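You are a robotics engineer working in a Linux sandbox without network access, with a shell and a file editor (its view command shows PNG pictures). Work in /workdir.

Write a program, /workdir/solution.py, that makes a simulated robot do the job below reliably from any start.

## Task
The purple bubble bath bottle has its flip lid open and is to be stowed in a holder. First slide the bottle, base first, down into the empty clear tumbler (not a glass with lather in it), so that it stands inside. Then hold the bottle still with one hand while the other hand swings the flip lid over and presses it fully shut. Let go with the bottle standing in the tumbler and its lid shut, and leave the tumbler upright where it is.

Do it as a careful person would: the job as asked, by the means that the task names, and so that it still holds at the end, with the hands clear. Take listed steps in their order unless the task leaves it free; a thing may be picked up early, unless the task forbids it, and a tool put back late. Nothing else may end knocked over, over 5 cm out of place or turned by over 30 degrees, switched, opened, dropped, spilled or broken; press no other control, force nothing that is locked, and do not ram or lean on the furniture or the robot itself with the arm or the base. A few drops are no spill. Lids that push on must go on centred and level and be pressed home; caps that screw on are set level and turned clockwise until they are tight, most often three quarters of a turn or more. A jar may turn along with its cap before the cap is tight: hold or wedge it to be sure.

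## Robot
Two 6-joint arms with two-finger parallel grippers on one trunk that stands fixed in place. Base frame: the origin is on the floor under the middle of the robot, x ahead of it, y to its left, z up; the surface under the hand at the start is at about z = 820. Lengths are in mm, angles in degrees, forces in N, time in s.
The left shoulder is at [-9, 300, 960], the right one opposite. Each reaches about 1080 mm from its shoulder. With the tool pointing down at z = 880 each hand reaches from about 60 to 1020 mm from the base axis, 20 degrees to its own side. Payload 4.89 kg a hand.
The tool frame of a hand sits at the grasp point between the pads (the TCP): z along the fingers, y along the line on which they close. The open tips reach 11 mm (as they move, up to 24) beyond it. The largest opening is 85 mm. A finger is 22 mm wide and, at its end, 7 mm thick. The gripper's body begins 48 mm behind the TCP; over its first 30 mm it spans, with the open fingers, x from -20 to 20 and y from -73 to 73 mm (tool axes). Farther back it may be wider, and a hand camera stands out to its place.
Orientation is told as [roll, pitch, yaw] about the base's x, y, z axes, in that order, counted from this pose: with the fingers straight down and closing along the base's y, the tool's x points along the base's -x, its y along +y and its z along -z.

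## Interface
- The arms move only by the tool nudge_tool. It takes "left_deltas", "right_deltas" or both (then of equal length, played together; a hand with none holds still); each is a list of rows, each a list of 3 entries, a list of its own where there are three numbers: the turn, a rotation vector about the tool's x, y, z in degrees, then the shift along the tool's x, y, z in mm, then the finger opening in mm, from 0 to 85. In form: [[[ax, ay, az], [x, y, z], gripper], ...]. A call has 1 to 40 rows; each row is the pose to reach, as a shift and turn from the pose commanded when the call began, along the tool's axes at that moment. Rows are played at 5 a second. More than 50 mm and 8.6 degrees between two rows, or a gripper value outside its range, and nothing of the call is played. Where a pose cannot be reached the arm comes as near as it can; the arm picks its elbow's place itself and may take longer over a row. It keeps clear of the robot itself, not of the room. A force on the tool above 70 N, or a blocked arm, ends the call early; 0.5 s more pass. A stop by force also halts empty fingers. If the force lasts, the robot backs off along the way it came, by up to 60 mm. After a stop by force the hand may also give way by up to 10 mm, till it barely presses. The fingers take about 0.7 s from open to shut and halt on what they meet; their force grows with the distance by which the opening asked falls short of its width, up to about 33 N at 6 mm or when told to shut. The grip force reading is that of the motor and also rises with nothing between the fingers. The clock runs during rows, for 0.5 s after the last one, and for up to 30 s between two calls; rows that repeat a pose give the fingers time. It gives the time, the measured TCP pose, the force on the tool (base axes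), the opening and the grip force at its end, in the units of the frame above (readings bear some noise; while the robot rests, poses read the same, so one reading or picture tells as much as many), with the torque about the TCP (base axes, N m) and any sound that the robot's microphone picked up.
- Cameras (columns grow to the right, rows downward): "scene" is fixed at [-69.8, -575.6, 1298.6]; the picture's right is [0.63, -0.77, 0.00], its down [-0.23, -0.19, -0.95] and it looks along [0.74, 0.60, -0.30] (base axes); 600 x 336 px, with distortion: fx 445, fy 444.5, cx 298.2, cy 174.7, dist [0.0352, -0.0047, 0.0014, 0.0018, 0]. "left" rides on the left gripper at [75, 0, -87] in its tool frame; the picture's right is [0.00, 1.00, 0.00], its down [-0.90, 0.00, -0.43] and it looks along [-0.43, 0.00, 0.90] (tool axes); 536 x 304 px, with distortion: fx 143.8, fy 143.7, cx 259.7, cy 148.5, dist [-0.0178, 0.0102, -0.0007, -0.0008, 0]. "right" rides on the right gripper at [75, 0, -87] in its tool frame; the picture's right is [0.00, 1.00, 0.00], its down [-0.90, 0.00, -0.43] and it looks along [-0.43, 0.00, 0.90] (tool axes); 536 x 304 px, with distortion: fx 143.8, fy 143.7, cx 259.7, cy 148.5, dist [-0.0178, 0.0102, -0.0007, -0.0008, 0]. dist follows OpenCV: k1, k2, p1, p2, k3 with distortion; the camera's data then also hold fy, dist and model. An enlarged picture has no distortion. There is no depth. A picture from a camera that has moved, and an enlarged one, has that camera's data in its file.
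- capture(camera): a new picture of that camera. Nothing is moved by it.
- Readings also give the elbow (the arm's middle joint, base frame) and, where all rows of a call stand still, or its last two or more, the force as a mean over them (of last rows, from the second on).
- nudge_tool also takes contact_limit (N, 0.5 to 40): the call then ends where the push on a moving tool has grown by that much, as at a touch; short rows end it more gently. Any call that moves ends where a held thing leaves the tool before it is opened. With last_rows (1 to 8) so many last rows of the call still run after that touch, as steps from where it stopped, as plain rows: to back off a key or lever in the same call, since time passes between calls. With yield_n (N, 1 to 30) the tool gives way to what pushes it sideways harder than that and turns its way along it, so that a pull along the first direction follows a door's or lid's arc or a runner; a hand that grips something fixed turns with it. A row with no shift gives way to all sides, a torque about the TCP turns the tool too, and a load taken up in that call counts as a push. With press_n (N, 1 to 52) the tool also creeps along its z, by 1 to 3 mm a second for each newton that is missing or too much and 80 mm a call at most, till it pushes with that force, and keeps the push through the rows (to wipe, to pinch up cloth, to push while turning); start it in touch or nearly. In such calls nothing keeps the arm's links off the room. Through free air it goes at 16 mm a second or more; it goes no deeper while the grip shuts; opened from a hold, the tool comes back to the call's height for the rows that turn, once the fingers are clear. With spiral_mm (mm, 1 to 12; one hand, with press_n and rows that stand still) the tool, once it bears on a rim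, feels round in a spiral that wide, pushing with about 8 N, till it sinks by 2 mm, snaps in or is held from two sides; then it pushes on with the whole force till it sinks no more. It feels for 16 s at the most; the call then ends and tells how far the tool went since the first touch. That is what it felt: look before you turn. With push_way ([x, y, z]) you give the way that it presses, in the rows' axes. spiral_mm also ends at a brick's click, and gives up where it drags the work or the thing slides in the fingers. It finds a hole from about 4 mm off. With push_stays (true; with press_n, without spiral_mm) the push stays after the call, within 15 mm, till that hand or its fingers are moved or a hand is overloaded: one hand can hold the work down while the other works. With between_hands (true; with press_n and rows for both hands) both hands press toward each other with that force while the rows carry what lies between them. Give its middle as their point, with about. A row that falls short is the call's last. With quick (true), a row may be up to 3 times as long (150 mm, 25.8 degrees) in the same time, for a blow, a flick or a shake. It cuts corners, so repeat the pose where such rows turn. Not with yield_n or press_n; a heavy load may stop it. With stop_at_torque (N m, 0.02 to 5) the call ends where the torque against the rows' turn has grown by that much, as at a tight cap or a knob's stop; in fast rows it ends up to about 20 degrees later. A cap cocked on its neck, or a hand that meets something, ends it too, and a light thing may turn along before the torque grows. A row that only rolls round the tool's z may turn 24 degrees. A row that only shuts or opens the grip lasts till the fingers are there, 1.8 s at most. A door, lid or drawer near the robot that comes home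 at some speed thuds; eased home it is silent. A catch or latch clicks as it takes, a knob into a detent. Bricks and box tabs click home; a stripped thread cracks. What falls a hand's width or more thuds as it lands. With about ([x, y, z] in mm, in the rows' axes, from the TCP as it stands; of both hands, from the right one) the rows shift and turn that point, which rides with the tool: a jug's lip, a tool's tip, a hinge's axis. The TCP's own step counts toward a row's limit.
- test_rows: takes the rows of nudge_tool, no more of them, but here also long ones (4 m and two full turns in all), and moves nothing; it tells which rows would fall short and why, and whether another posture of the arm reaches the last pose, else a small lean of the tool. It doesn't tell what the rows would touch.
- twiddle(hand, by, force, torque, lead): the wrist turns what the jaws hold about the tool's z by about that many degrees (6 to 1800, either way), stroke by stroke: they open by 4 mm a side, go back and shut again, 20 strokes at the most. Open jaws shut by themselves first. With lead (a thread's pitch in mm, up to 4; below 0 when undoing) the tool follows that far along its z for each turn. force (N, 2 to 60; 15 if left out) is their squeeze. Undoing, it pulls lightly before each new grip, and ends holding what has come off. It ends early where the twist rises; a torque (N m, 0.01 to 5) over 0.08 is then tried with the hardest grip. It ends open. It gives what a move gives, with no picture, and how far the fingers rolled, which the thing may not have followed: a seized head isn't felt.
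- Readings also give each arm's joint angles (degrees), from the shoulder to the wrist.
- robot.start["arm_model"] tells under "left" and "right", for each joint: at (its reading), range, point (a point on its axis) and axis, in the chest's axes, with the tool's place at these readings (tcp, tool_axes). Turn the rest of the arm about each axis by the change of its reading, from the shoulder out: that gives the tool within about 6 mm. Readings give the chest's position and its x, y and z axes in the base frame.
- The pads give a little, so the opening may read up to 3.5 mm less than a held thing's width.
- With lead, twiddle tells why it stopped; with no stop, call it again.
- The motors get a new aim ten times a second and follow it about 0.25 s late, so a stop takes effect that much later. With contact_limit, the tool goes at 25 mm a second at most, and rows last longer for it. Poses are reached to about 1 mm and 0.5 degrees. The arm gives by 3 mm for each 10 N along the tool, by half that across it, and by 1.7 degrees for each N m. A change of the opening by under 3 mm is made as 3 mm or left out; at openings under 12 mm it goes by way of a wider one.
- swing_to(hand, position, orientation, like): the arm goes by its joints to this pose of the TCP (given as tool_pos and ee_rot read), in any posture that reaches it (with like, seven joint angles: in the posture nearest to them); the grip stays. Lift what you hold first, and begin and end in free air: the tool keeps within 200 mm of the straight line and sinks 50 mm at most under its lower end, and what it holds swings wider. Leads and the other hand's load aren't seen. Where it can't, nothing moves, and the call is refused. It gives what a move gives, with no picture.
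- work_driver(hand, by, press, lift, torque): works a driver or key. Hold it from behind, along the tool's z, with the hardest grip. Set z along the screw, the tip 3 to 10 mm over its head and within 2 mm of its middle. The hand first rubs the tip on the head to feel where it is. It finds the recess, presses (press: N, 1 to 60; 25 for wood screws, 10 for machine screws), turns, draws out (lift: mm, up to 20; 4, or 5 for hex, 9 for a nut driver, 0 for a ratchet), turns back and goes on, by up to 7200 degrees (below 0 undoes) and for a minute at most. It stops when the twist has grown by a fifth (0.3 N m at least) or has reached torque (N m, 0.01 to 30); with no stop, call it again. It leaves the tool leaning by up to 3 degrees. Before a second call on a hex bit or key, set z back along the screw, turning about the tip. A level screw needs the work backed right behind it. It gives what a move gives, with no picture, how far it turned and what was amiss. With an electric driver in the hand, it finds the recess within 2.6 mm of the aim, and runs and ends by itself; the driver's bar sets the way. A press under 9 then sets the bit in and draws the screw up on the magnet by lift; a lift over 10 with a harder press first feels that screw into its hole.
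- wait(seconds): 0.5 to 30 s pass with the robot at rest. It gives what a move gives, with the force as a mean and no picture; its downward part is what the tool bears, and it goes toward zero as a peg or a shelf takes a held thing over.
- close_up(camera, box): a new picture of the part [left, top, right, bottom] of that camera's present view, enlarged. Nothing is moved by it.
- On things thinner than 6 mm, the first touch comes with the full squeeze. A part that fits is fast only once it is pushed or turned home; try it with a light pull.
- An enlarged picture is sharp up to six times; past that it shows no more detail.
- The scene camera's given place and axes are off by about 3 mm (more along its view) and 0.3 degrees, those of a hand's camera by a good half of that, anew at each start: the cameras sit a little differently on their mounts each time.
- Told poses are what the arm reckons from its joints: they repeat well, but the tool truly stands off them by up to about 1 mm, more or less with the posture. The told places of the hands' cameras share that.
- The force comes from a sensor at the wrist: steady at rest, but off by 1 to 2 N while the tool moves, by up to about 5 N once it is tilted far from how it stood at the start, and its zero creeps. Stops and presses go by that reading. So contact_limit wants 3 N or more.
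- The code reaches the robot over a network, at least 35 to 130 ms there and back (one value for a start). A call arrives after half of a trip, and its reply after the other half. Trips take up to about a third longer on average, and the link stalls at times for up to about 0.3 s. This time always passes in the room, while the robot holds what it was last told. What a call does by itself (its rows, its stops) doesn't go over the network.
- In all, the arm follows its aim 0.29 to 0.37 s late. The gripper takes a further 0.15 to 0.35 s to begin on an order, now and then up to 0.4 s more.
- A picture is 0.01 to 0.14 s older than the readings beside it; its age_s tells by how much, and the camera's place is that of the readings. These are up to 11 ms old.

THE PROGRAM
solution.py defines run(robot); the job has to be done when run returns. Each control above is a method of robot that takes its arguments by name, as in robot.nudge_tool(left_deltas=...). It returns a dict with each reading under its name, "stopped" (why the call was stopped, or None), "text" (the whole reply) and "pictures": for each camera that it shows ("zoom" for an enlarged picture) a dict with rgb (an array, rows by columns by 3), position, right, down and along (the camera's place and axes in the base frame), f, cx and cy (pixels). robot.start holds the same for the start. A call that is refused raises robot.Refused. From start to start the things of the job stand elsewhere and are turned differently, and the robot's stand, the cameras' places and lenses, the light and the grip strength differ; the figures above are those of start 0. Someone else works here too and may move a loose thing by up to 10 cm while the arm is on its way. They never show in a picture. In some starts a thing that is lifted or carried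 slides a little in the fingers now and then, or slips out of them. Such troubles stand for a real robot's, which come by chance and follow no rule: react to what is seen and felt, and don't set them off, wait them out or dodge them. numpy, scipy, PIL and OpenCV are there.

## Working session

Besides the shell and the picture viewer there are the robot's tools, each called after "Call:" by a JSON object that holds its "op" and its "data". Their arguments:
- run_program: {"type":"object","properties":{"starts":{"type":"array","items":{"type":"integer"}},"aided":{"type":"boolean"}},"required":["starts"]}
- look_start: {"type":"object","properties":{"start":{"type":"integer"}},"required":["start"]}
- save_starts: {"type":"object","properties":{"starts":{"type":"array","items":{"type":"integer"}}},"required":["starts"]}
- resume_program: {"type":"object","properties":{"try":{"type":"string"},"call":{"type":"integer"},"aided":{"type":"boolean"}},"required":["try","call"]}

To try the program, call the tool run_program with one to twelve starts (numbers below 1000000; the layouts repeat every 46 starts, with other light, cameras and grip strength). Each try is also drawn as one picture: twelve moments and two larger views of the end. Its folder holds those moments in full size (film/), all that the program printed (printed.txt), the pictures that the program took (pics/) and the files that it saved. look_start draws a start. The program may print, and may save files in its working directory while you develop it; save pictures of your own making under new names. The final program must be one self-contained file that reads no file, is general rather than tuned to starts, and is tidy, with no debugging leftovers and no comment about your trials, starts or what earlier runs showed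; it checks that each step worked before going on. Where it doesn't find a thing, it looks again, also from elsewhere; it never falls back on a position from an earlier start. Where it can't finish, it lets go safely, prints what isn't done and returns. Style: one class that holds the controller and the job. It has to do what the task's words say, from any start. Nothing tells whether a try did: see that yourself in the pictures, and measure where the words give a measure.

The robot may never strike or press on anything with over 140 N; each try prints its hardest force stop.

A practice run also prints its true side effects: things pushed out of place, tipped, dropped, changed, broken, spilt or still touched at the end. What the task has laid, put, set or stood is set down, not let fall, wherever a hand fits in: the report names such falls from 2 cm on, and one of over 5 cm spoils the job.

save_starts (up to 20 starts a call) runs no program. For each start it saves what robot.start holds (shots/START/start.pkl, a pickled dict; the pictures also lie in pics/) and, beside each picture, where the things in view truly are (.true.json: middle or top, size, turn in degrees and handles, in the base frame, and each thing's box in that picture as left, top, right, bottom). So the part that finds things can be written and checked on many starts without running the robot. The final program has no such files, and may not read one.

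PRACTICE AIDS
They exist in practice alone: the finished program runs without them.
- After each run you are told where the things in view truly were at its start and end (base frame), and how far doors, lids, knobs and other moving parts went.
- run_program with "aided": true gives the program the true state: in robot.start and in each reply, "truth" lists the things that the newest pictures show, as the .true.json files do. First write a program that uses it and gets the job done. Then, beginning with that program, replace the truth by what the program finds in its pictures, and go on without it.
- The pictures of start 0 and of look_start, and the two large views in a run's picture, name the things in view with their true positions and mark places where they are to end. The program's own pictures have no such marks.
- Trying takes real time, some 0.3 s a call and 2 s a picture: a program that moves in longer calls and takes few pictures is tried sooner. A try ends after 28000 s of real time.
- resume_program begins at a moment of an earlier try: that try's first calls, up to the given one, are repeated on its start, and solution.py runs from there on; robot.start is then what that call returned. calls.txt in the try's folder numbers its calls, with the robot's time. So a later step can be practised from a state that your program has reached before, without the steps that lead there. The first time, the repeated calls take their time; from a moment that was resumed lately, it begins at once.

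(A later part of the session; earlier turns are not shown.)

```bash
cd /workdir; mkdir -p dev view; cat > dev/summ.py <<'E'
import pickle,json,glob,os,sys,numpy as np
ids=sorted(int(x) for x in os.listdir('shots'))
for i in ids:
    s=pickle.load(open(f'shots/{i}/start.pkl','rb'))
    th={}
    for c in('scene','left','right'):
        for t in json.load(open(f'shots/{i}/pics/000_{c}.true.json'))['things']:
            th.setdefault(t['name'],dict(t,cams=[]))['cams'].append(c[0])
    print(i,'L',s['left_tool_pos'],s['left_ee_rot'],'R',s['right_tool_pos'],s['right_ee_rot'],'cam',s['pictures']['scene']['position'], s['chest position'])
    for n,t in th.items():
        print('    ',n,{k:v for k,v in t.items() if k not in('name','box','moves','tilt')})
E
python3 dev/summ.py
```

```text
0 L [379.1, 82.4, 1261.3] [-0.1, -0.1, 0.0] R [491.8, -346.6, 1173.5] [0.1, -0.2, 0.0] cam [ -69.8 -575.6 1298.6] [0.1, 0.2, 960.0]
     bubble bath bottle {'centre': [581.0, -44.0, 908.0], 'size': [68.0, 42.0, 175.0], 'yaw': -57.0, 'foot_top_z': [820.0, 995.0], 'cams': ['s', 'l', 'r']}
     spare tumbler {'centre': [508.0, -206.0, 866.0], 'size': [80.0, 78.0, 92.0], 'yaw': 61.0, 'foot_top_z': [820.0, 912.0], 'cams': ['s', 'l', 'r']}
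     bubble bath bottle flip lid {'centre': [606.0, -28.0, 1014.0], 'handles': [[609.0, -26.0, 1035.0]], 'axis': [-0.54, 0.84, 0.0], 'pivot': [597.0, -34.0, 997.0], 'now': 110.0, 'shut_open': [0.0, 150.0], 'cams': ['s', 'l', 'r']}
     white lid {'centre': [870.0, -170.0, 1030.0], 'size': [32.0, 32.0, 13.0], 'yaw': -105.0, 'foot_top_z': [1023.0, 1036.0], 'cams': ['s', 'l', 'r']}
1 L [486.3, 278.6, 1171.0] [0.0, 0.0, 0.0] R [439.8, -177.9, 1234.0] [0.0, -0.1, 0.0] cam [  94.7  705.1 1338.3] [-0.2, -0.1, 959.8]
     bubble bath bottle {'centre': [825.0, 131.0, 908.0], 'size': [68.0, 42.0, 175.0], 'yaw': -149.0, 'foot_top_z': [820.0, 995.0], 'cams': ['s', 'l', 'r']}
     spare tumbler {'centre': [559.0, -97.0, 866.0], 'size': [80.0, 78.0, 92.0], 'yaw': -137.0, 'foot_top_z': [820.0, 912.0], 'cams': ['s', 'l', 'r']}
     bubble bath bottle flip lid {'centre': [840.0, 105.0, 1014.0], 'handles': [[842.0, 102.0, 1035.0]], 'axis': [0.86, 0.51, 0.0], 'pivot': [835.0, 114.0, 997.0], 'now': 110.0, 'shut_open': [0.0, 150.0], 'cams': ['s', 'l', 'r']}
     lid {'centre': [819.0, 241.0, 964.0], 'size': [48.0, 48.0, 43.0], 'yaw': -135.0, 'foot_top_z': [943.0, 986.0], 'cams': ['s', 'l', 'r']}
     deodorant can {'centre': [819.0, 241.0, 897.0], 'size': [48.0, 48.0, 154.0], 'yaw': -135.0, 'foot_top_z': [820.0, 974.0], 'cams': ['s', 'l', 'r']}
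2 L [378.8, 85.6, 1227.2] [0.0, 0.0, 0.0] R [574.9, -329.6, 1185.9] [0.0, -0.1, 0.0] cam [ 377.8  626.3 1362.7] [0.0, -0.1, 959.9]
     bubble bath bottle {'centre': [759.0, -57.0, 908.0], 'size': [68.0, 42.0, 175.0], 'yaw': 3.0, 'foot_top_z': [820.0, 995.0], 'cams': ['s', 'l', 'r']}
     spare tumbler {'centre': [508.0, -223.0, 866.0], 'size': [80.0, 78.0, 92.0], 'yaw': -145.0, 'foot_top_z': [820.0, 912.0], 'cams': ['s', 'l', 'r']}
     bubble bath bottle flip lid {'centre': [757.0, -27.0, 1014.0], 'handles': [[757.0, -24.0, 1035.0]], 'axis': [-1.0, -0.06, 0.0], 'pivot': [758.0, -38.0, 997.0], 'now': 110.0, 'shut_open': [0.0, 150.0], 'cams': ['s', 'l', 'r']}
     white lid {'centre': [870.0, -170.0, 1030.0], 'size': [32.0, 32.0, 13.0], 'yaw': -105.0, 'foot_top_z': [1023.0, 1036.0], 'cams': ['s', 'l', 'r']}
     water bottle {'centre': [870.0, -170.0, 926.0], 'size': [64.0, 64.0, 213.0], 'yaw': -105.0, 'foot_top_z': [820.0, 1033.0], 'cams': ['s', 'l', 'r']}
     lid {'centre': [742.0, 64.0, 964.0], 'size': [48.0, 48.0, 43.0], 'yaw': -135.0, 'foot_top_z': [943.0, 986.0], 'cams': ['s', 'l', 'r']}
3 L [425.1, 365.5, 1275.2] [0.0, 0.0, 0.0] R [383.0, -64.4, 1254.0] [0.0, 0.0, 0.0] cam [ 235.2  847.8 1416.5] [0.1, 0.2, 959.9]
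     bubble bath bottle {'centre': [794.0, 241.0, 908.0], 'size': [68.0, 42.0, 175.0], 'yaw': -134.0, 'foot_top_z': [820.0, 995.0], 'cams': ['s', 'l', 'r']}
     spare tumbler {'centre': [513.0, -125.0, 866.0], 'size': [80.0, 78.0, 92.0], 'yaw': -165.0, 'foot_top_z': [820.0, 912.0], 'cams': ['s', 'l', 'r']}
     bubble bath bottle flip lid {'centre': [815.0, 220.0, 1014.0], 'handles': [[818.0, 218.0, 1035.0]], 'axis': [0.7, 0.71, 0.0], 'pivot': [808.0, 228.0, 997.0], 'now': 110.0, 'shut_open': [0.0, 150.0], 'cams': ['s', 'l', 'r']}
4 L [386.1, 42.9, 1268.2] [0.0, -0.2, -0.1] R [430.8, -358.2, 1248.0] [0.0, 0.0, 0.0] cam [1031.4  236.5 1316.7] [-0.1, -0.1, 960.0]
     bubble bath bottle {'centre': [689.0, -155.0, 908.0], 'size': [68.0, 42.0, 175.0], 'yaw': 141.0, 'foot_top_z': [820.0, 995.0], 'cams': ['s', 'l', 'r']}
     spare tumbler {'centre': [390.0, -420.0, 866.0], 'size': [80.0, 78.0, 92.0], 'yaw': 16.0, 'foot_top_z': [820.0, 912.0], 'cams': ['s', 'l', 'r']}
     bubble bath bottle flip lid {'centre': [670.0, -178.0, 1014.0], 'handles': [[667.0, -181.0, 1035.0]], 'axis': [0.77, -0.64, 0.0], 'pivot': [676.0, -170.0, 997.0], 'now': 110.0, 'shut_open': [0.0, 150.0], 'cams': ['s', 'l', 'r']}
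5 L [392.1, 525.5, 1237.7] [0.0, 0.0, -0.2] R [385.9, 39.9, 1219.8] [0.0, 0.0, 0.0] cam [ 393.2 -448.4 1278. ] [-0.0, 0.0, 959.9]
     bubble bath bottle {'centre': [372.0, 472.0, 908.0], 'size': [68.0, 42.0, 175.0], 'yaw': -45.0, 'foot_top_z': [820.0, 995.0], 'cams': ['s', 'l', 'r']}
     spare tumbler {'centre': [354.0, 284.0, 866.0], 'size': [80.0, 78.0, 92.0], 'yaw': -100.0, 'foot_top_z': [820.0, 912.0], 'cams': ['s', 'l', 'r']}
     bubble bath bottle flip lid {'centre': [393.0, 493.0, 1014.0], 'handles': [[396.0, 496.0, 1035.0]], 'axis': [-0.71, 0.7, 0.0], 'pivot': [386.0, 486.0, 997.0], 'now': 110.0, 'shut_open': [0.0, 150.0], 'cams': ['s', 'l', 'r']}
     lid {'centre': [395.0, 750.0, 964.0], 'size': [48.0, 48.0, 43.0], 'yaw': -90.0, 'foot_top_z': [943.0, 986.0], 'cams': ['s', 'l', 'r']}
     white lid {'centre': [685.0, 495.0, 1030.0], 'size': [32.0, 32.0, 13.0], 'yaw': -60.0, 'foot_top_z': [1023.0, 1036.0], 'cams': ['s', 'l', 'r']}
     deodorant can {'centre': [395.0, 750.0, 897.0], 'size': [48.0, 48.0, 154.0], 'yaw': -90.0, 'foot_top_z': [820.0, 974.0], 'cams': ['s', 'l', 'r']}
     water bottle {'centre': [685.0, 495.0, 926.0], 'size': [64.0, 64.0, 213.0], 'yaw': -60.0, 'foot_top_z': [820.0, 1033.0], 'cams': ['s', 'l', 'r']}
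6 L [500.1, 253.2, 1229.1] [0.0, 0.0, 0.0] R [527.5, -189.4, 1179.5] [0.0, 0.0, 0.0] cam [ 497.3 -792.1 1293.2] [0.1, 0.0, 960.1]
     bubble bath bottle {'centre': [840.0, 58.0, 908.0], 'size': [68.0, 42.0, 175.0], 'yaw': 127.0, 'foot_top_z': [820.0, 995.0], 'cams': ['s', 'l', 'r']}
     spare tumbler {'centre': [510.0, -112.0, 866.0], 'size': [80.0, 78.0, 92.0], 'yaw': 122.0, 'foot_top_z': [820.0, 912.0], 'cams': ['s', 'l', 'r']}
     bubble bath bottle flip lid {'centre': [816.0, 40.0, 1014.0], 'handles': [[813.0, 38.0, 1035.0]], 'axis': [0.6, -0.8, 0.0], 'pivot': [825.0, 46.0, 997.0], 'now': 110.0, 'shut_open': [0.0, 150.0], 'cams': ['s', 'l', 'r']}
     white lid {'centre': [834.0, -205.0, 1030.0], 'size': [32.0, 32.0, 13.0], 'yaw': -105.0, 'foot_top_z': [1023.0, 1036.0], 'cams': ['s', 'l', 'r']}
     water bottle {'centre': [834.0, -205.0, 926.0], 'size': [64.0, 64.0, 213.0], 'yaw': -105.0, 'foot_top_z': [820.0, 1033.0], 'cams': ['s', 'l', 'r']}
7 L [387.8, -14.4, 1244.5] [0.0, 0.0, 0.1] R [404.0, -388.5, 1223.1] [-0.1, 0.2, 0.1] cam [ 539.3 -892.3 1219.1] [-0.1, -0.1, 959.9]
     bubble bath bottle {'centre': [572.0, -279.0, 908.0], 'size': [68.0, 42.0, 175.0], 'yaw': 37.0, 'foot_top_z': [820.0, 995.0], 'cams': ['s', 'l', 'r']}
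     spare tumbler {'centre': [522.0, -158.0, 866.0], 'size': [80.0, 78.0, 92.0], 'yaw': -153.0, 'foot_top_z': [820.0, 912.0], 'cams': ['s', 'l', 'r']}
     bubble bath bottle flip lid {'centre': [554.0, -255.0, 1014.0], 'handles': [[552.0, -252.0, 1035.0]], 'axis': [-0.8, -0.6, 0.0], 'pivot': [560.0, -264.0, 997.0], 'now': 110.0, 'shut_open': [0.0, 150.0], 'cams': ['s', 'l', 'r']}
8 L [494.0, 537.1, 1178.0] [-0.1, 0.1, -0.1] R [387.5, 6.7, 1228.3] [0.0, 0.1, 0.0] cam [ 961.  -158.2 1371.7] [-0.1, -0.1, 960.1]
     bubble bath bottle {'centre': [573.0, 330.0, 908.0], 'size': [68.0, 42.0, 175.0], 'yaw': -177.0, 'foot_top_z': [820.0, 995.0], 'cams': ['s', 'l', 'r']}
     spare tumbler {'centre': [430.0, 405.0, 866.0], 'size': [80.0, 78.0, 92.0], 'yaw': -159.0, 'foot_top_z': [820.0, 912.0], 'cams': ['s', 'l', 'r']}
     bubble bath bottle flip lid {'centre': [575.0, 300.0, 1014.0], 'handles': [[575.0, 296.0, 1035.0]], 'axis': [1.0, 0.06, 0.0], 'pivot': [574.0, 310.0, 997.0], 'now': 110.0, 'shut_open': [0.0, 150.0], 'cams': ['s', 'l', 'r']}
     white lid {'centre': [685.0, 495.0, 1030.0], 'size': [32.0, 32.0, 13.0], 'yaw': -60.0, 'foot_top_z': [1023.0, 1036.0], 'cams': ['s', 'l', 'r']}
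     lid {'centre': [430.0, 661.0, 964.0], 'size': [48.0, 48.0, 43.0], 'yaw': -90.0, 'foot_top_z': [943.0, 986.0], 'cams': ['s', 'l', 'r']}
     deodorant can {'centre': [430.0, 661.0, 897.0], 'size': [48.0, 48.0, 154.0], 'yaw': -90.0, 'foot_top_z': [820.0, 974.0], 'cams': ['s', 'l', 'r']}
     water bottle {'centre': [685.0, 495.0, 926.0], 'size': [64.0, 64.0, 213.0], 'yaw': -60.0, 'foot_top_z': [820.0, 1033.0], 'cams': ['s', 'l', 'r']}
     dish soap pump {'centre': [773.0, 549.0, 991.0], 'handles': [[775.0, 555.0, 1006.0]], 'axis': [0.0, 0.0, -1.0], 'now': -0.0, 'shut_open': [0.0, 15.0], 'cams': ['s', 'l', 'r']}
     paper bag {'centre': [672.0, 697.0, 881.0], 'corners': [[761.0, 625.0, 854.0], [763.0, 768.0, 869.0], [581.0, 766.0, 937.0], [581.0, 629.0, 911.0]], 'top_z': 972.0, 'cams': ['s', 'l', 'r']}
     dish soap bottle {'centre': [775.0, 555.0, 889.0], 'size': [82.0, 82.0, 139.0], 'yaw': -70.0, 'foot_top_z': [820.0, 959.0], 'cams': ['s', 'l', 'r']}
     face cloth {'centre': [677.0, 694.0, 833.0], 'corners': [[739.0, 635.0, 826.0], [746.0, 754.0, 832.0], [599.0, 737.0, 832.0], [615.0, 634.0, 848.0]], 'top_z': 856.0, 'own_corners': [[618.0, 756.0, 825.0], [614.0, 747.0, 830.0], [599.0, 737.0, 832.0], [620.0, 756.0, 840.0]], 'lies_open': 0.28, 'cams': ['s', 'l', 'r']}
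9 L [381.3, 74.0, 1266.5] [0.0, 0.0, 0.0] R [473.0, -300.5, 1204.1] [0.0, 0.0, 0.0] cam [ -41.7 -612.1 1290.2] [-0.2, 0.0, 959.9]
     bubble bath bottle {'centre': [644.0, -35.0, 908.0], 'size': [68.0, 42.0, 175.0], 'yaw': 163.0, 'foot_top_z': [820.0, 995.0], 'cams': ['s', 'l', 'r']}
     spare tumbler {'centre': [537.0, -283.0, 866.0], 'size': [80.0, 78.0, 92.0], 'yaw': 93.0, 'foot_top_z': [820.0, 912.0], 'cams': ['s', 'l', 'r']}
     bubble bath bottle flip lid {'centre': [635.0, -63.0, 1014.0], 'handles': [[634.0, -67.0, 1035.0]], 'axis': [0.96, -0.3, 0.0], 'pivot': [638.0, -53.0, 997.0], 'now': 110.0, 'shut_open': [0.0, 150.0], 'cams': ['s', 'l', 'r']}
     white lid {'centre': [834.0, -205.0, 1030.0], 'size': [32.0, 32.0, 13.0], 'yaw': -105.0, 'foot_top_z': [1023.0, 1036.0], 'cams': ['s', 'l', 'r']}
     lid {'centre': [705.0, 26.0, 964.0], 'size': [48.0, 48.0, 43.0], 'yaw': -135.0, 'foot_top_z': [943.0, 986.0], 'cams': ['s', 'l', 'r']}
10 L [558.2, 253.5, 1189.6] [0.2, 0.0, 0.0] R [441.0, -175.2, 1240.4] [0.0, -0.1, 0.0] cam [ 439.  -720.5 1243.5] [-0.1, 0.1, 960.1]
     bubble bath bottle {'centre': [903.0, 61.0, 908.0], 'size': [68.0, 42.0, 175.0], 'yaw': -54.0, 'foot_top_z': [820.0, 995.0], 'cams': ['s', 'l', 'r']}
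     spare tumbler {'centre': [843.0, -52.0, 866.0], 'size': [80.0, 78.0, 92.0], 'yaw': 127.0, 'foot_top_z': [820.0, 912.0], 'cams': ['s', 'l', 'r']}
     bubble bath bottle flip lid {'centre': [927.0, 78.0, 1014.0], 'handles': [[930.0, 81.0, 1035.0]], 'axis': [-0.58, 0.81, 0.0], 'pivot': [919.0, 72.0, 997.0], 'now': 110.0, 'shut_open': [0.0, 150.0], 'cams': ['s', 'l', 'r']}
     lid {'centre': [780.0, 160.0, 964.0], 'size': [48.0, 48.0, 43.0], 'yaw': -90.0, 'foot_top_z': [943.0, 986.0], 'cams': ['s', 'l', 'r']}
     deodorant can {'centre': [780.0, 160.0, 897.0], 'size': [48.0, 48.0, 154.0], 'yaw': -90.0, 'foot_top_z': [820.0, 974.0], 'cams': ['s', 'l', 'r']}
     wall cabinet mirror door {'centre': [391.0, 587.0, 1429.0], 'handles': [[554.0, 555.0, 1220.0]], 'axis': [0.0, 0.0, -1.0], 'pivot': [181.0, 579.0, 1430.0], 'now': 0.0, 'shut_open': [0.0, 105.0], 'cams': ['s', 'l', 'r']}
11 L [369.1, 119.7, 1256.3] [0.0, 0.0, 0.0] R [490.1, -271.6, 1192.4] [0.0, 0.0, 0.0] cam [ 107.2  581.  1384.7] [-0.1, -0.0, 960.0]
     bubble bath bottle {'centre': [687.0, -68.0, 908.0], 'size': [68.0, 42.0, 175.0], 'yaw': -124.0, 'foot_top_z': [820.0, 995.0], 'cams': ['s', 'l', 'r']}
     spare tumbler {'centre': [405.0, -274.0, 866.0], 'size': [80.0, 78.0, 92.0], 'yaw': -71.0, 'foot_top_z': [820.0, 912.0], 'cams': ['s', 'l', 'r']}
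     bubble bath bottle flip lid {'centre': [712.0, -84.0, 1014.0], 'handles': [[715.0, -87.0, 1035.0]], 'axis': [0.56, 0.83, 0.0], 'pivot': [703.0, -79.0, 997.0], 'now': 110.0, 'shut_open': [0.0, 150.0], 'cams': ['s', 'l', 'r']}
     white lid {'centre': [870.0, -170.0, 1030.0], 'size': [32.0, 32.0, 13.0], 'yaw': -105.0, 'foot_top_z': [1023.0, 1036.0], 'cams': ['s', 'l', 'r']}
12 L [384.8, 407.5, 1235.3] [0.0, 0.0, 0.0] R [386.7, -33.7, 1235.2] [0.0, 0.0, 0.0] cam [ 799.7 -324.1 1334. ] [-0.1, -0.1, 959.9]
     bubble bath bottle {'centre': [415.0, 169.0, 908.0], 'size': [68.0, 42.0, 175.0], 'yaw': 49.0, 'foot_top_z': [820.0, 995.0], 'cams': ['s', 'l', 'r']}
     spare tumbler {'centre': [366.0, 21.0, 866.0], 'size': [80.0, 78.0, 92.0], 'yaw': -89.0, 'foot_top_z': [820.0, 912.0], 'cams': ['s', 'l', 'r']}
     bubble bath bottle flip lid {'centre': [392.0, 188.0, 1014.0], 'handles': [[390.0, 191.0, 1035.0]], 'axis': [-0.65, -0.76, 0.0], 'pivot': [400.0, 182.0, 997.0], 'now': 110.0, 'shut_open': [0.0, 150.0], 'cams': ['s', 'l', 'r']}
     lid {'centre': [430.0, 585.0, 964.0], 'size': [48.0, 48.0, 43.0], 'yaw': -90.0, 'foot_top_z': [943.0, 986.0], 'cams': ['s', 'l', 'r']}
     white lid {'centre': [685.0, 445.0, 1030.0], 'size': [32.0, 32.0, 13.0], 'yaw': -60.0, 'foot_top_z': [1023.0, 1036.0], 'cams': ['s', 'l', 'r']}
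     deodorant can {'centre': [430.0, 585.0, 897.0], 'size': [48.0, 48.0, 154.0], 'yaw': -90.0, 'foot_top_z': [820.0, 974.0], 'cams': ['s', 'l', 'r']}
     water bottle {'centre': [685.0, 445.0, 926.0], 'size': [64.0, 64.0, 213.0], 'yaw': -60.0, 'foot_top_z': [820.0, 1033.0], 'cams': ['s', 'l', 'r']}
13 L [358.5, 148.3, 1266.2] [0.0, 0.0, 0.0] R [509.4, -233.4, 1180.9] [0.0, 0.0, 0.0] cam [ 516.7  824.3 1198.8] [0.0, -0.2, 959.9]
     bubble bath bottle {'centre': [873.0, 67.0, 908.0], 'size': [68.0, 42.0, 175.0], 'yaw': 61.0, 'foot_top_z': [820.0, 995.0], 'cams': ['s', 'l', 'r']}
     spare tumbler {'centre': [608.0, -222.0, 866.0], 'size': [80.0, 78.0, 92.0], 'yaw': 163.0, 'foot_top_z': [820.0, 912.0], 'cams': ['s', 'l', 'r']}
     bubble bath bottle flip lid {'centre': [847.0, 82.0, 1014.0], 'handles': [[844.0, 84.0, 1035.0]], 'axis': [-0.48, -0.87, 0.0], 'pivot': [856.0, 77.0, 997.0], 'now': 110.0, 'shut_open': [0.0, 150.0], 'cams': ['s', 'l', 'r']}
     white lid {'centre': [870.0, -170.0, 1030.0], 'size': [32.0, 32.0, 13.0], 'yaw': -105.0, 'foot_top_z': [1023.0, 1036.0], 'cams': ['s', 'l', 'r']}
14 L [461.9, 107.7, 1188.8] [0.0, 0.0, 0.0] R [452.1, -330.9, 1223.3] [0.0, 0.0, 0.0] cam [1227.3 -145.6 1378.7] [0.1, -0.1, 959.8]
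     bubble bath bottle {'centre': [735.0, -98.0, 908.0], 'size': [68.0, 42.0, 175.0], 'yaw': -109.0, 'foot_top_z': [820.0, 995.0], 'cams': ['s', 'l', 'r']}
     spare tumbler {'centre': [409.0, -253.0, 866.0], 'size': [80.0, 78.0, 92.0], 'yaw': -116.0, 'foot_top_z': [820.0, 912.0], 'cams': ['s', 'l', 'r']}
     bubble bath bottle flip lid {'centre': [763.0, -108.0, 1014.0], 'handles': [[767.0, -109.0, 1035.0]], 'axis': [0.32, 0.95, 0.0], 'pivot': [753.0, -104.0, 997.0], 'now': 110.0, 'shut_open': [0.0, 150.0], 'cams': ['s', 'l', 'r']}
     lid {'centre': [821.0, 142.0, 964.0], 'size': [48.0, 48.0, 43.0], 'yaw': -135.0, 'foot_top_z': [943.0, 986.0], 'cams': ['s', 'l', 'r']}
< truncated lines 93-121 >
...r {'centre': [767.0, 0.0, 866.0], 'size': [80.0, 78.0, 92.0], 'yaw': 129.0, 'foot_top_z': [820.0, 912.0], 'cams': ['s', 'l', 'r']}
     bubble bath bottle flip lid {'centre': [682.0, -90.0, 1014.0], 'handles': [[686.0, -91.0, 1035.0]], 'axis': [0.15, 0.99, 0.0], 'pivot': [672.0, -88.0, 997.0], 'now': 110.0, 'shut_open': [0.0, 150.0], 'cams': ['s', 'l', 'r']}
     lid {'centre': [812.0, 248.0, 964.0], 'size': [48.0, 48.0, 43.0], 'yaw': -135.0, 'foot_top_z': [943.0, 986.0], 'cams': ['s', 'l', 'r']}
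     white lid {'centre': [870.0, -170.0, 1030.0], 'size': [32.0, 32.0, 13.0], 'yaw': -105.0, 'foot_top_z': [1023.0, 1036.0], 'cams': ['s', 'l', 'r']}
20 L [438.2, 182.3, 1246.2] [0.0, 0.1, 0.0] R [553.9, -256.7, 1180.6] [0.0, 0.0, 0.0] cam [1343.5  -67.9 1304.4] [0.0, 0.1, 959.8]
     bubble bath bottle {'centre': [829.0, -16.0, 908.0], 'size': [68.0, 42.0, 175.0], 'yaw': -70.0, 'foot_top_z': [820.0, 995.0], 'cams': ['s', 'l', 'r']}
     spare tumbler {'centre': [483.0, -242.0, 866.0], 'size': [80.0, 78.0, 92.0], 'yaw': 74.0, 'foot_top_z': [820.0, 912.0], 'cams': ['s', 'l', 'r']}
     bubble bath bottle flip lid {'centre': [858.0, -6.0, 1014.0], 'handles': [[861.0, -5.0, 1035.0]], 'axis': [-0.34, 0.94, 0.0], 'pivot': [848.0, -10.0, 997.0], 'now': 110.0, 'shut_open': [0.0, 150.0], 'cams': ['s', 'l', 'r']}
     white lid {'centre': [870.0, -170.0, 1030.0], 'size': [32.0, 32.0, 13.0], 'yaw': -105.0, 'foot_top_z': [1023.0, 1036.0], 'cams': ['s', 'l', 'r']}
     water bottle {'centre': [870.0, -170.0, 926.0], 'size': [64.0, 64.0, 213.0], 'yaw': -105.0, 'foot_top_z': [820.0, 1033.0], 'cams': ['s', 'l', 'r']}
     lid {'centre': [771.0, 93.0, 964.0], 'size': [48.0, 48.0, 43.0], 'yaw': -135.0, 'foot_top_z': [943.0, 986.0], 'cams': ['s', 'l', 'r']}
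21 L [494.6, 262.9, 1179.3] [0.0, -0.1, 0.0] R [372.4, -108.6, 1246.7] [0.0, 0.1, 0.0] cam [  90.9 -559.  1318.3] [-0.1, 0.2, 960.0]
     bubble bath bottle {'centre': [926.0, 52.0, 908.0], 'size': [68.0, 42.0, 175.0], 'yaw': 94.0, 'foot_top_z': [820.0, 995.0], 'cams': ['s', 'l', 'r']}
     spare tumbler {'centre': [762.0, -15.0, 866.0], 'size': [80.0, 78.0, 92.0], 'yaw': -15.0, 'foot_top_z': [820.0, 912.0], 'cams': ['s', 'l', 'r']}
     bubble bath bottle flip lid {'centre': [896.0, 50.0, 1014.0], 'handles': [[892.0, 49.0, 1035.0]], 'axis': [0.07, -1.0, 0.0], 'pivot': [906.0, 50.0, 997.0], 'now': 110.0, 'shut_open': [0.0, 150.0], 'cams': ['s', 'l', 'r']}
22 L [458.7, 118.8, 1177.6] [0.0, 0.0, 0.0] R [474.7, -297.9, 1236.2] [0.0, 0.0, 0.0] cam [ 148.6 -668.8 1223.3] [0.1, -0.2, 960.0]
     bubble bath bottle {'centre': [678.0, -158.0, 908.0], 'size': [68.0, 42.0, 175.0], 'yaw': -5.0, 'foot_top_z': [820.0, 995.0], 'cams': ['s', 'l', 'r']}
     spare tumbler {'centre': [753.0, 12.0, 866.0], 'size': [80.0, 78.0, 92.0], 'yaw': 125.0, 'foot_top_z': [820.0, 912.0], 'cams': ['s', 'l', 'r']}
     bubble bath bottle flip lid {'centre': [681.0, -128.0, 1014.0], 'handles': [[681.0, -124.0, 1035.0]], 'axis': [-1.0, 0.09, 0.0], 'pivot': [680.0, -138.0, 997.0], 'now': 110.0, 'shut_open': [0.0, 150.0], 'cams': ['s', 'l', 'r']}
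     lid {'centre': [844.0, 166.0, 964.0], 'size': [48.0, 48.0, 43.0], 'yaw': -135.0, 'foot_top_z': [943.0, 986.0], 'cams': ['s', 'l', 'r']}
23 L [440.4, 346.4, 1270.4] [0.0, 0.0, 0.0] R [385.1, -45.5, 1259.0] [0.0, 0.0, 0.0] cam [1320.8 -108.1 1394.4] [-0.0, -0.2, 960.0]
     bubble bath bottle {'centre': [844.0, 231.0, 908.0], 'size': [68.0, 42.0, 175.0], 'yaw': 63.0, 'foot_top_z': [820.0, 995.0], 'cams': ['s', 'l', 'r']}
     spare tumbler {'centre': [740.0, -113.0, 866.0], 'size': [80.0, 78.0, 92.0], 'yaw': 50.0, 'foot_top_z': [820.0, 912.0], 'cams': ['s', 'l', 'r']}
     bubble bath bottle flip lid {'centre': [818.0, 244.0, 1014.0], 'handles': [[814.0, 246.0, 1035.0]], 'axis': [-0.46, -0.89, 0.0], 'pivot': [827.0, 240.0, 997.0], 'now': 110.0, 'shut_open': [0.0, 150.0], 'cams': ['s', 'l', 'r']}
24 L [537.7, 343.8, 1168.9] [0.0, -0.1, 0.0] R [446.7, -159.2, 1242.7] [0.0, 0.0, 0.0] cam [ 357.1  836.1 1192.3] [0.1, -0.0, 960.0]
     bubble bath bottle {'centre': [836.0, 35.0, 908.0], 'size': [68.0, 42.0, 175.0], 'yaw': 166.0, 'foot_top_z': [820.0, 995.0], 'cams': ['s', 'l', 'r']}
     spare tumbler {'centre': [853.0, 202.0, 866.0], 'size': [80.0, 78.0, 92.0], 'yaw': 167.0, 'foot_top_z': [820.0, 912.0], 'cams': ['s', 'l', 'r']}
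     bubble bath bottle flip lid {'centre': [829.0, 6.0, 1014.0], 'handles': [[828.0, 3.0, 1035.0]], 'axis': [0.97, -0.24, 0.0], 'pivot': [831.0, 16.0, 997.0], 'now': 110.0, 'shut_open': [0.0, 150.0], 'cams': ['s', 'l', 'r']}
     wall cabinet mirror door {'centre': [762.0, 634.0, 1429.0], 'handles': [[855.0, 496.0, 1220.0]], 'axis': [0.0, 0.0, -1.0], 'pivot': [608.0, 776.0, 1430.0], 'now': 0.0, 'shut_open': [0.0, 105.0], 'cams': ['s', 'l', 'r']}
25 L [438.3, 182.1, 1247.9] [0.0, 0.0, 0.0] R [370.5, -114.6, 1263.7] [0.0, 0.0, 0.0] cam [  97.7 -597.5 1276.5] [-0.0, -0.0, 960.1]
     bubble bath bottle {'centre': [867.0, 28.0, 908.0], 'size': [68.0, 42.0, 175.0], 'yaw': -13.0, 'foot_top_z': [820.0, 995.0], 'cams': ['s', 'l', 'r']}
     spare tumbler {'centre': [666.0, -38.0, 866.0], 'size': [80.0, 78.0, 92.0], 'yaw': 143.0, 'foot_top_z': [820.0, 912.0], 'cams': ['s', 'l', 'r']}
     bubble bath bottle flip lid {'centre': [873.0, 58.0, 1014.0], 'handles': [[874.0, 61.0, 1035.0]], 'axis': [-0.98, 0.22, 0.0], 'pivot': [871.0, 47.0, 997.0], 'now': 110.0, 'shut_open': [0.0, 150.0], 'cams': ['s', 'l', 'r']}
26 L [528.8, 378.1, 1240.2] [0.0, 0.0, 0.0] R [456.1, -129.4, 1198.3] [0.0, 0.0, 0.0] cam [ -91.7  599.9 1296.1] [-0.3, -0.1, 960.0]
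     bubble bath bottle {'centre': [726.0, 159.0, 908.0], 'size': [68.0, 42.0, 175.0], 'yaw': 27.0, 'foot_top_z': [820.0, 995.0], 'cams': ['s', 'l', 'r']}
     spare tumbler {'centre': [530.0, -204.0, 866.0], 'size': [80.0, 78.0, 92.0], 'yaw': -66.0, 'foot_top_z': [820.0, 912.0], 'cams': ['s', 'l', 'r']}
     bubble bath bottle flip lid {'centre': [712.0, 186.0, 1014.0], 'handles': [[711.0, 189.0, 1035.0]], 'axis': [-0.89, -0.46, 0.0], 'pivot': [717.0, 176.0, 997.0], 'now': 110.0, 'shut_open': [0.0, 150.0], 'cams': ['s', 'l', 'r']}
     wall cabinet mirror door {'centre': [762.0, 634.0, 1429.0], 'handles': [[855.0, 496.0, 1220.0]], 'axis': [0.0, 0.0, -1.0], 'pivot': [608.0, 776.0, 1430.0], 'now': 0.0, 'shut_open': [0.0, 105.0], 'cams': ['s', 'l', 'r']}
     white lid {'centre': [870.0, -170.0, 1030.0], 'size': [32.0, 32.0, 13.0], 'yaw': -105.0, 'foot_top_z': [1023.0, 1036.0], 'cams': ['s', 'l', 'r']}
27 L [389.5, 403.0, 1255.9] [0.0, 0.0, 0.0] R [384.0, 53.3, 1263.9] [0.0, 0.0, 0.0] cam [ 953.6 -229.3 1387.5] [-0.1, 0.0, 959.9]
     bubble bath bottle {'centre': [526.0, 555.0, 908.0], 'size': [68.0, 42.0, 175.0], 'yaw': 75.0, 'foot_top_z': [820.0, 995.0], 'cams': ['s', 'l', 'r']}
     spare tumbler {'centre': [481.0, 150.0, 866.0], 'size': [80.0, 78.0, 92.0], 'yaw': -152.0, 'foot_top_z': [820.0, 912.0], 'cams': ['s', 'l', 'r']}
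     bubble bath bottle flip lid {'centre': [497.0, 563.0, 1014.0], 'handles': [[494.0, 564.0, 1035.0]], 'axis': [-0.26, -0.97, 0.0], 'pivot': [507.0, 560.0, 997.0], 'now': 110.0, 'shut_open': [0.0, 150.0], 'cams': ['s', 'l', 'r']}
     lid {'centre': [430.0, 638.0, 964.0], 'size': [48.0, 48.0, 43.0], 'yaw': -90.0, 'foot_top_z': [943.0, 986.0], 'cams': ['s', 'l', 'r']}
     white lid {'centre': [685.0, 495.0, 1030.0], 'size': [32.0, 32.0, 13.0], 'yaw': -60.0, 'foot_top_z': [1023.0, 1036.0], 'cams': ['s', 'l', 'r']}
     deodorant can {'centre': [430.0, 638.0, 897.0], 'size': [48.0, 48.0, 154.0], 'yaw': -90.0, 'foot_top_z': [820.0, 974.0], 'cams': ['s', 'l', 'r']}
28 L [468.6, 308.0, 1237.7] [0.0, 0.0, 0.0] R [532.5, -175.6, 1181.7] [0.0, -0.1, 0.0] cam [ 497.  -667.2 1390.7] [-0.2, -0.0, 959.8]
     bubble bath bottle {'centre': [979.0, 183.0, 908.0], 'size': [68.0, 42.0, 175.0], 'yaw': 167.0, 'foot_top_z': [820.0, 995.0], 'cams': ['s', 'l', 'r']}
     spare tumbler {'centre': [665.0, -93.0, 866.0], 'size': [80.0, 78.0, 92.0], 'yaw': 126.0, 'foot_top_z': [820.0, 912.0], 'cams': ['s', 'l', 'r']}
     bubble bath bottle flip lid {'centre': [973.0, 154.0, 1014.0], 'handles': [[972.0, 150.0, 1035.0]], 'axis': [0.97, -0.23, 0.0], 'pivot': [975.0, 164.0, 997.0], 'now': 110.0, 'shut_open': [0.0, 150.0], 'cams': ['s', 'l', 'r']}
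     white lid {'centre': [834.0, -205.0, 1030.0], 'size': [32.0, 32.0, 13.0], 'yaw': -105.0, 'foot_top_z': [1023.0, 1036.0], 'cams': ['s', 'l', 'r']}
     water bottle {'centre': [834.0, -205.0, 926.0], 'size': [64.0, 64.0, 213.0], 'yaw': -105.0, 'foot_top_z': [820.0, 1033.0], 'cams': ['s', 'l', 'r']}
     wall cabinet mirror door {'centre': [727.0, 598.0, 1429.0], 'handles': [[820.0, 460.0, 1220.0]], 'axis': [0.0, 0.0, -1.0], 'pivot': [573.0, 741.0, 1430.0], 'now': 0.0, 'shut_open': [0.0, 105.0], 'cams': ['s', 'l', 'r']}
     dish soap pump {'centre': [934.0, -229.0, 991.0], 'handles': [[940.0, -226.0, 1006.0]], 'axis': [0.0, 0.0, -1.0], 'now': -0.0, 'shut_open': [0.0, 15.0], 'cams': ['s', 'l', 'r']}
29 L [512.0, 229.0, 1196.1] [0.0, -0.1, 0.0] R [428.7, -204.1, 1274.3] [0.2, 0.1, 0.0] cam [  61.7 -598.2 1223.2] [-0.1, -0.1, 960.0]
     bubble bath bottle {'centre': [707.0, -48.0, 908.0], 'size': [68.0, 42.0, 175.0], 'yaw': -10.0, 'foot_top_z': [820.0, 995.0], 'cams': ['s', 'l', 'r']}
     spare tumbler {'centre': [516.0, -55.0, 866.0], 'size': [80.0, 78.0, 92.0], 'yaw': 110.0, 'foot_top_z': [820.0, 912.0], 'cams': ['s', 'l', 'r']}
     bubble bath bottle flip lid {'centre': [712.0, -19.0, 1014.0], 'handles': [[713.0, -15.0, 1035.0]], 'axis': [-0.98, 0.17, 0.0], 'pivot': [710.0, -29.0, 997.0], 'now': 110.0, 'shut_open': [0.0, 150.0], 'cams': ['s', 'l', 'r']}
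     lid {'centre': [811.0, 250.0, 964.0], 'size': [48.0, 48.0, 43.0], 'yaw': -135.0, 'foot_top_z': [943.0, 986.0], 'cams': ['s', 'l', 'r']}
     deodorant can {'centre': [811.0, 250.0, 897.0], 'size': [48.0, 48.0, 154.0], 'yaw': -135.0, 'foot_top_z': [820.0, 974.0], 'cams': ['s', 'l', 'r']}
30 L [335.9, 448.4, 1186.0] [0.0, 0.0, 0.0] R [381.5, 69.9, 1225.9] [0.0, 0.0, 0.0] cam [ 936.   597.5 1341.7] [-0.1, 0.1, 960.0]
     bubble bath bottle {'centre': [420.0, 445.0, 908.0], 'size': [68.0, 42.0, 175.0], 'yaw': 127.0, 'foot_top_z': [820.0, 995.0], 'cams': ['s', 'l', 'r']}
     spare tumbler {'centre': [394.0, 237.0, 866.0], 'size': [80.0, 78.0, 92.0], 'yaw': -138.0, 'foot_top_z': [820.0, 912.0], 'cams': ['s', 'l', 'r']}
     bubble bath bottle flip lid {'centre': [396.0, 427.0, 1014.0], 'handles': [[393.0, 425.0, 1035.0]], 'axis': [0.6, -0.8, 0.0], 'pivot': [404.0, 433.0, 997.0], 'now': 110.0, 'shut_open': [0.0, 150.0], 'cams': ['s', 'l', 'r']}
     lid {'centre': [348.0, 750.0, 964.0], 'size': [48.0, 48.0, 43.0], 'yaw': -90.0, 'foot_top_z': [943.0, 986.0], 'cams': ['s', 'l', 'r']}
     white lid {'centre': [685.0, 495.0, 1030.0], 'size': [32.0, 32.0, 13.0], 'yaw': -60.0, 'foot_top_z': [1023.0, 1036.0], 'cams': ['s', 'l', 'r']}
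     deodorant can {'centre': [348.0, 750.0, 897.0], 'size': [48.0, 48.0, 154.0], 'yaw': -90.0, 'foot_top_z': [820.0, 974.0], 'cams': ['s', 'l', 'r']}
     water bottle {'centre': [685.0, 495.0, 926.0], 'size': [64.0, 64.0, 213.0], 'yaw': -60.0, 'foot_top_z': [820.0, 1033.0], 'cams': ['s', 'l', 'r']}
31 L [502.4, 358.6, 1215.6] [0.0, 0.0, 0.0] R [376.9, -92.3, 1272.1] [0.1, -0.1, 0.0] cam [  11.6  744.1 1243.4] [0.0, -0.0, 959.9]
     bubble bath bottle {'centre': [910.0, 267.0, 908.0], 'size': [68.0, 42.0, 175.0], 'yaw': -142.0, 'foot_top_z': [820.0, 995.0], 'cams': ['s', 'l', 'r']}
     spare tumbler {'centre': [689.0, 14.0, 866.0], 'size': [80.0, 78.0, 92.0], 'yaw': -65.0, 'foot_top_z': [820.0, 912.0], 'cams': ['s', 'l', 'r']}
     bubble bath bottle flip lid {'centre': [928.0, 243.0, 1014.0], 'handles': [[931.0, 240.0, 1035.0]], 'axis': [0.79, 0.61, 0.0], 'pivot': [922.0, 251.0, 997.0], 'now': 110.0, 'shut_open': [0.0, 150.0], 'cams': ['s', 'l', 'r']}
     wall cabinet mirror door {'centre': [762.0, 634.0, 1429.0], 'handles': [[855.0, 496.0, 1220.0]], 'axis': [0.0, 0.0, -1.0], 'pivot': [608.0, 777.0, 1430.0], 'now': 0.0, 'shut_open': [0.0, 105.0], 'cams': ['s', 'l', 'r']}
32 L [388.7, -3.1, 1219.5] [-0.1, 0.0, 0.1] R [484.4, -467.1, 1244.7] [0.0, 0.0, 0.0] cam [ 187.7  844.  1260.1] [0.1, -0.1, 959.7]
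     bubble bath bottle {'centre': [502.0, -129.0, 908.0], 'size': [68.0, 42.0, 175.0], 'yaw': -111.0, 'foot_top_z': [820.0, 995.0], 'cams': ['s', 'l', 'r']}
     spare tumbler {'centre': [412.0, -397.0, 866.0], 'size': [80.0, 78.0, 92.0], 'yaw': -23.0, 'foot_top_z': [820.0, 912.0], 'cams': ['s', 'l', 'r']}
     bubble bath bottle flip lid {'centre': [530.0, -139.0, 1014.0], 'handles': [[533.0, -141.0, 1035.0]], 'axis': [0.36, 0.93, 0.0], 'pivot': [520.0, -136.0, 997.0], 'now': 110.0, 'shut_open': [0.0, 150.0], 'cams': ['s', 'l', 'r']}
33 L [529.2, 581.8, 1167.0] [0.0, 0.0, 0.0] R [386.2, 40.8, 1183.0] [0.0, 0.0, 0.0] cam [ 549.2 -424.1 1356.5] [-0.1, 0.1, 960.0]
     bubble bath bottle {'centre': [539.0, 613.0, 908.0], 'size': [68.0, 42.0, 175.0], 'yaw': 38.0, 'foot_top_z': [820.0, 995.0], 'cams': ['s', 'l', 'r']}
     spare tumbler {'centre': [349.0, 377.0, 866.0], 'size': [80.0, 78.0, 92.0], 'yaw': -88.0, 'foot_top_z': [820.0, 912.0], 'cams': ['s', 'l', 'r']}
     bubble bath bottle flip lid {'centre': [521.0, 636.0, 1014.0], 'handles': [[518.0, 639.0, 1035.0]], 'axis': [-0.79, -0.62, 0.0], 'pivot': [527.0, 628.0, 997.0], 'now': 110.0, 'shut_open': [0.0, 150.0], 'cams': ['s', 'l', 'r']}
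     white lid {'centre': [685.0, 495.0, 1030.0], 'size': [32.0, 32.0, 13.0], 'yaw': -60.0, 'foot_top_z': [1023.0, 1036.0], 'cams': ['s', 'l', 'r']}
     lid {'centre': [430.0, 628.0, 964.0], 'size': [48.0, 48.0, 43.0], 'yaw': -90.0, 'foot_top_z': [943.0, 986.0], 'cams': ['s', 'l', 'r']}
     deodorant can {'centre': [430.0, 628.0, 897.0], 'size': [48.0, 48.0, 154.0], 'yaw': -90.0, 'foot_top_z': [820.0, 974.0], 'cams': ['s', 'l', 'r']}
     dish soap pump {'centre': [773.0, 549.0, 991.0], 'handles': [[775.0, 555.0, 1006.0]], 'axis': [0.0, 0.0, -1.0], 'now': -0.0, 'shut_open': [0.0, 15.0], 'cams': ['s', 'l', 'r']}
     water bottle {'centre': [685.0, 495.0, 926.0], 'size': [64.0, 64.0, 213.0], 'yaw': -60.0, 'foot_top_z': [820.0, 1033.0], 'cams': ['s', 'l', 'r']}
     paper bag {'centre': [672.0, 697.0, 881.0], 'corners': [[761.0, 625.0, 854.0], [763.0, 768.0, 869.0], [581.0, 766.0, 937.0], [581.0, 629.0, 911.0]], 'top_z': 972.0, 'cams': ['s', 'l', 'r']}
     face cloth {'centre': [677.0, 694.0, 833.0], 'corners': [[739.0, 635.0, 826.0], [746.0, 754.0, 832.0], [599.0, 737.0, 832.0], [615.0, 634.0, 848.0]], 'top_z': 856.0, 'own_corners': [[618.0, 756.0, 825.0], [614.0, 747.0, 830.0], [599.0, 737.0, 832.0], [620.0, 756.0, 840.0]], 'lies_open': 0.28, 'cams': ['s', 'l', 'r']}
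     dish soap bottle {'centre': [775.0, 555.0, 889.0], 'size': [82.0, 82.0, 139.0], 'yaw': -70.0, 'foot_top_z': [820.0, 959.0], 'cams': ['s', 'l', 'r']}
```

```bash
cd /workdir; cat > dev/mont.py <<'E'
import pickle,sys,numpy as np,cv2
cam=sys.argv[1]; ids=[int(x) for x in sys.argv[3:]]
ims=[]
for i in ids:
    s=pickle.load(open(f'shots/{i}/start.pkl','rb'))
    im=s['pictures'][cam]['rgb'][:,:,::-1].copy()
    cv2.putText(im,str(i),(5,20),0,0.7,(0,255,255),2)
    ims.append(im)
while len(ims)%3: ims.append(ims[0]*0)
cv2.imwrite(sys.argv[2],np.vstack([np.hstack(ims[i:i+3]) for i in range(0,len(ims),3)]))
E
python3 dev/mont.py scene view/m0.png 0 1 2 3 4 5 6 7 8 9 10 11; python3 dev/mont.py scene view/m1.png 12 13 14 15 16 17 18 19 20 21 22 23; python3 dev/mont.py scene view/m2.png 24 25 26 27 28 29 30 31 32 33
```

```text
(no output)
```

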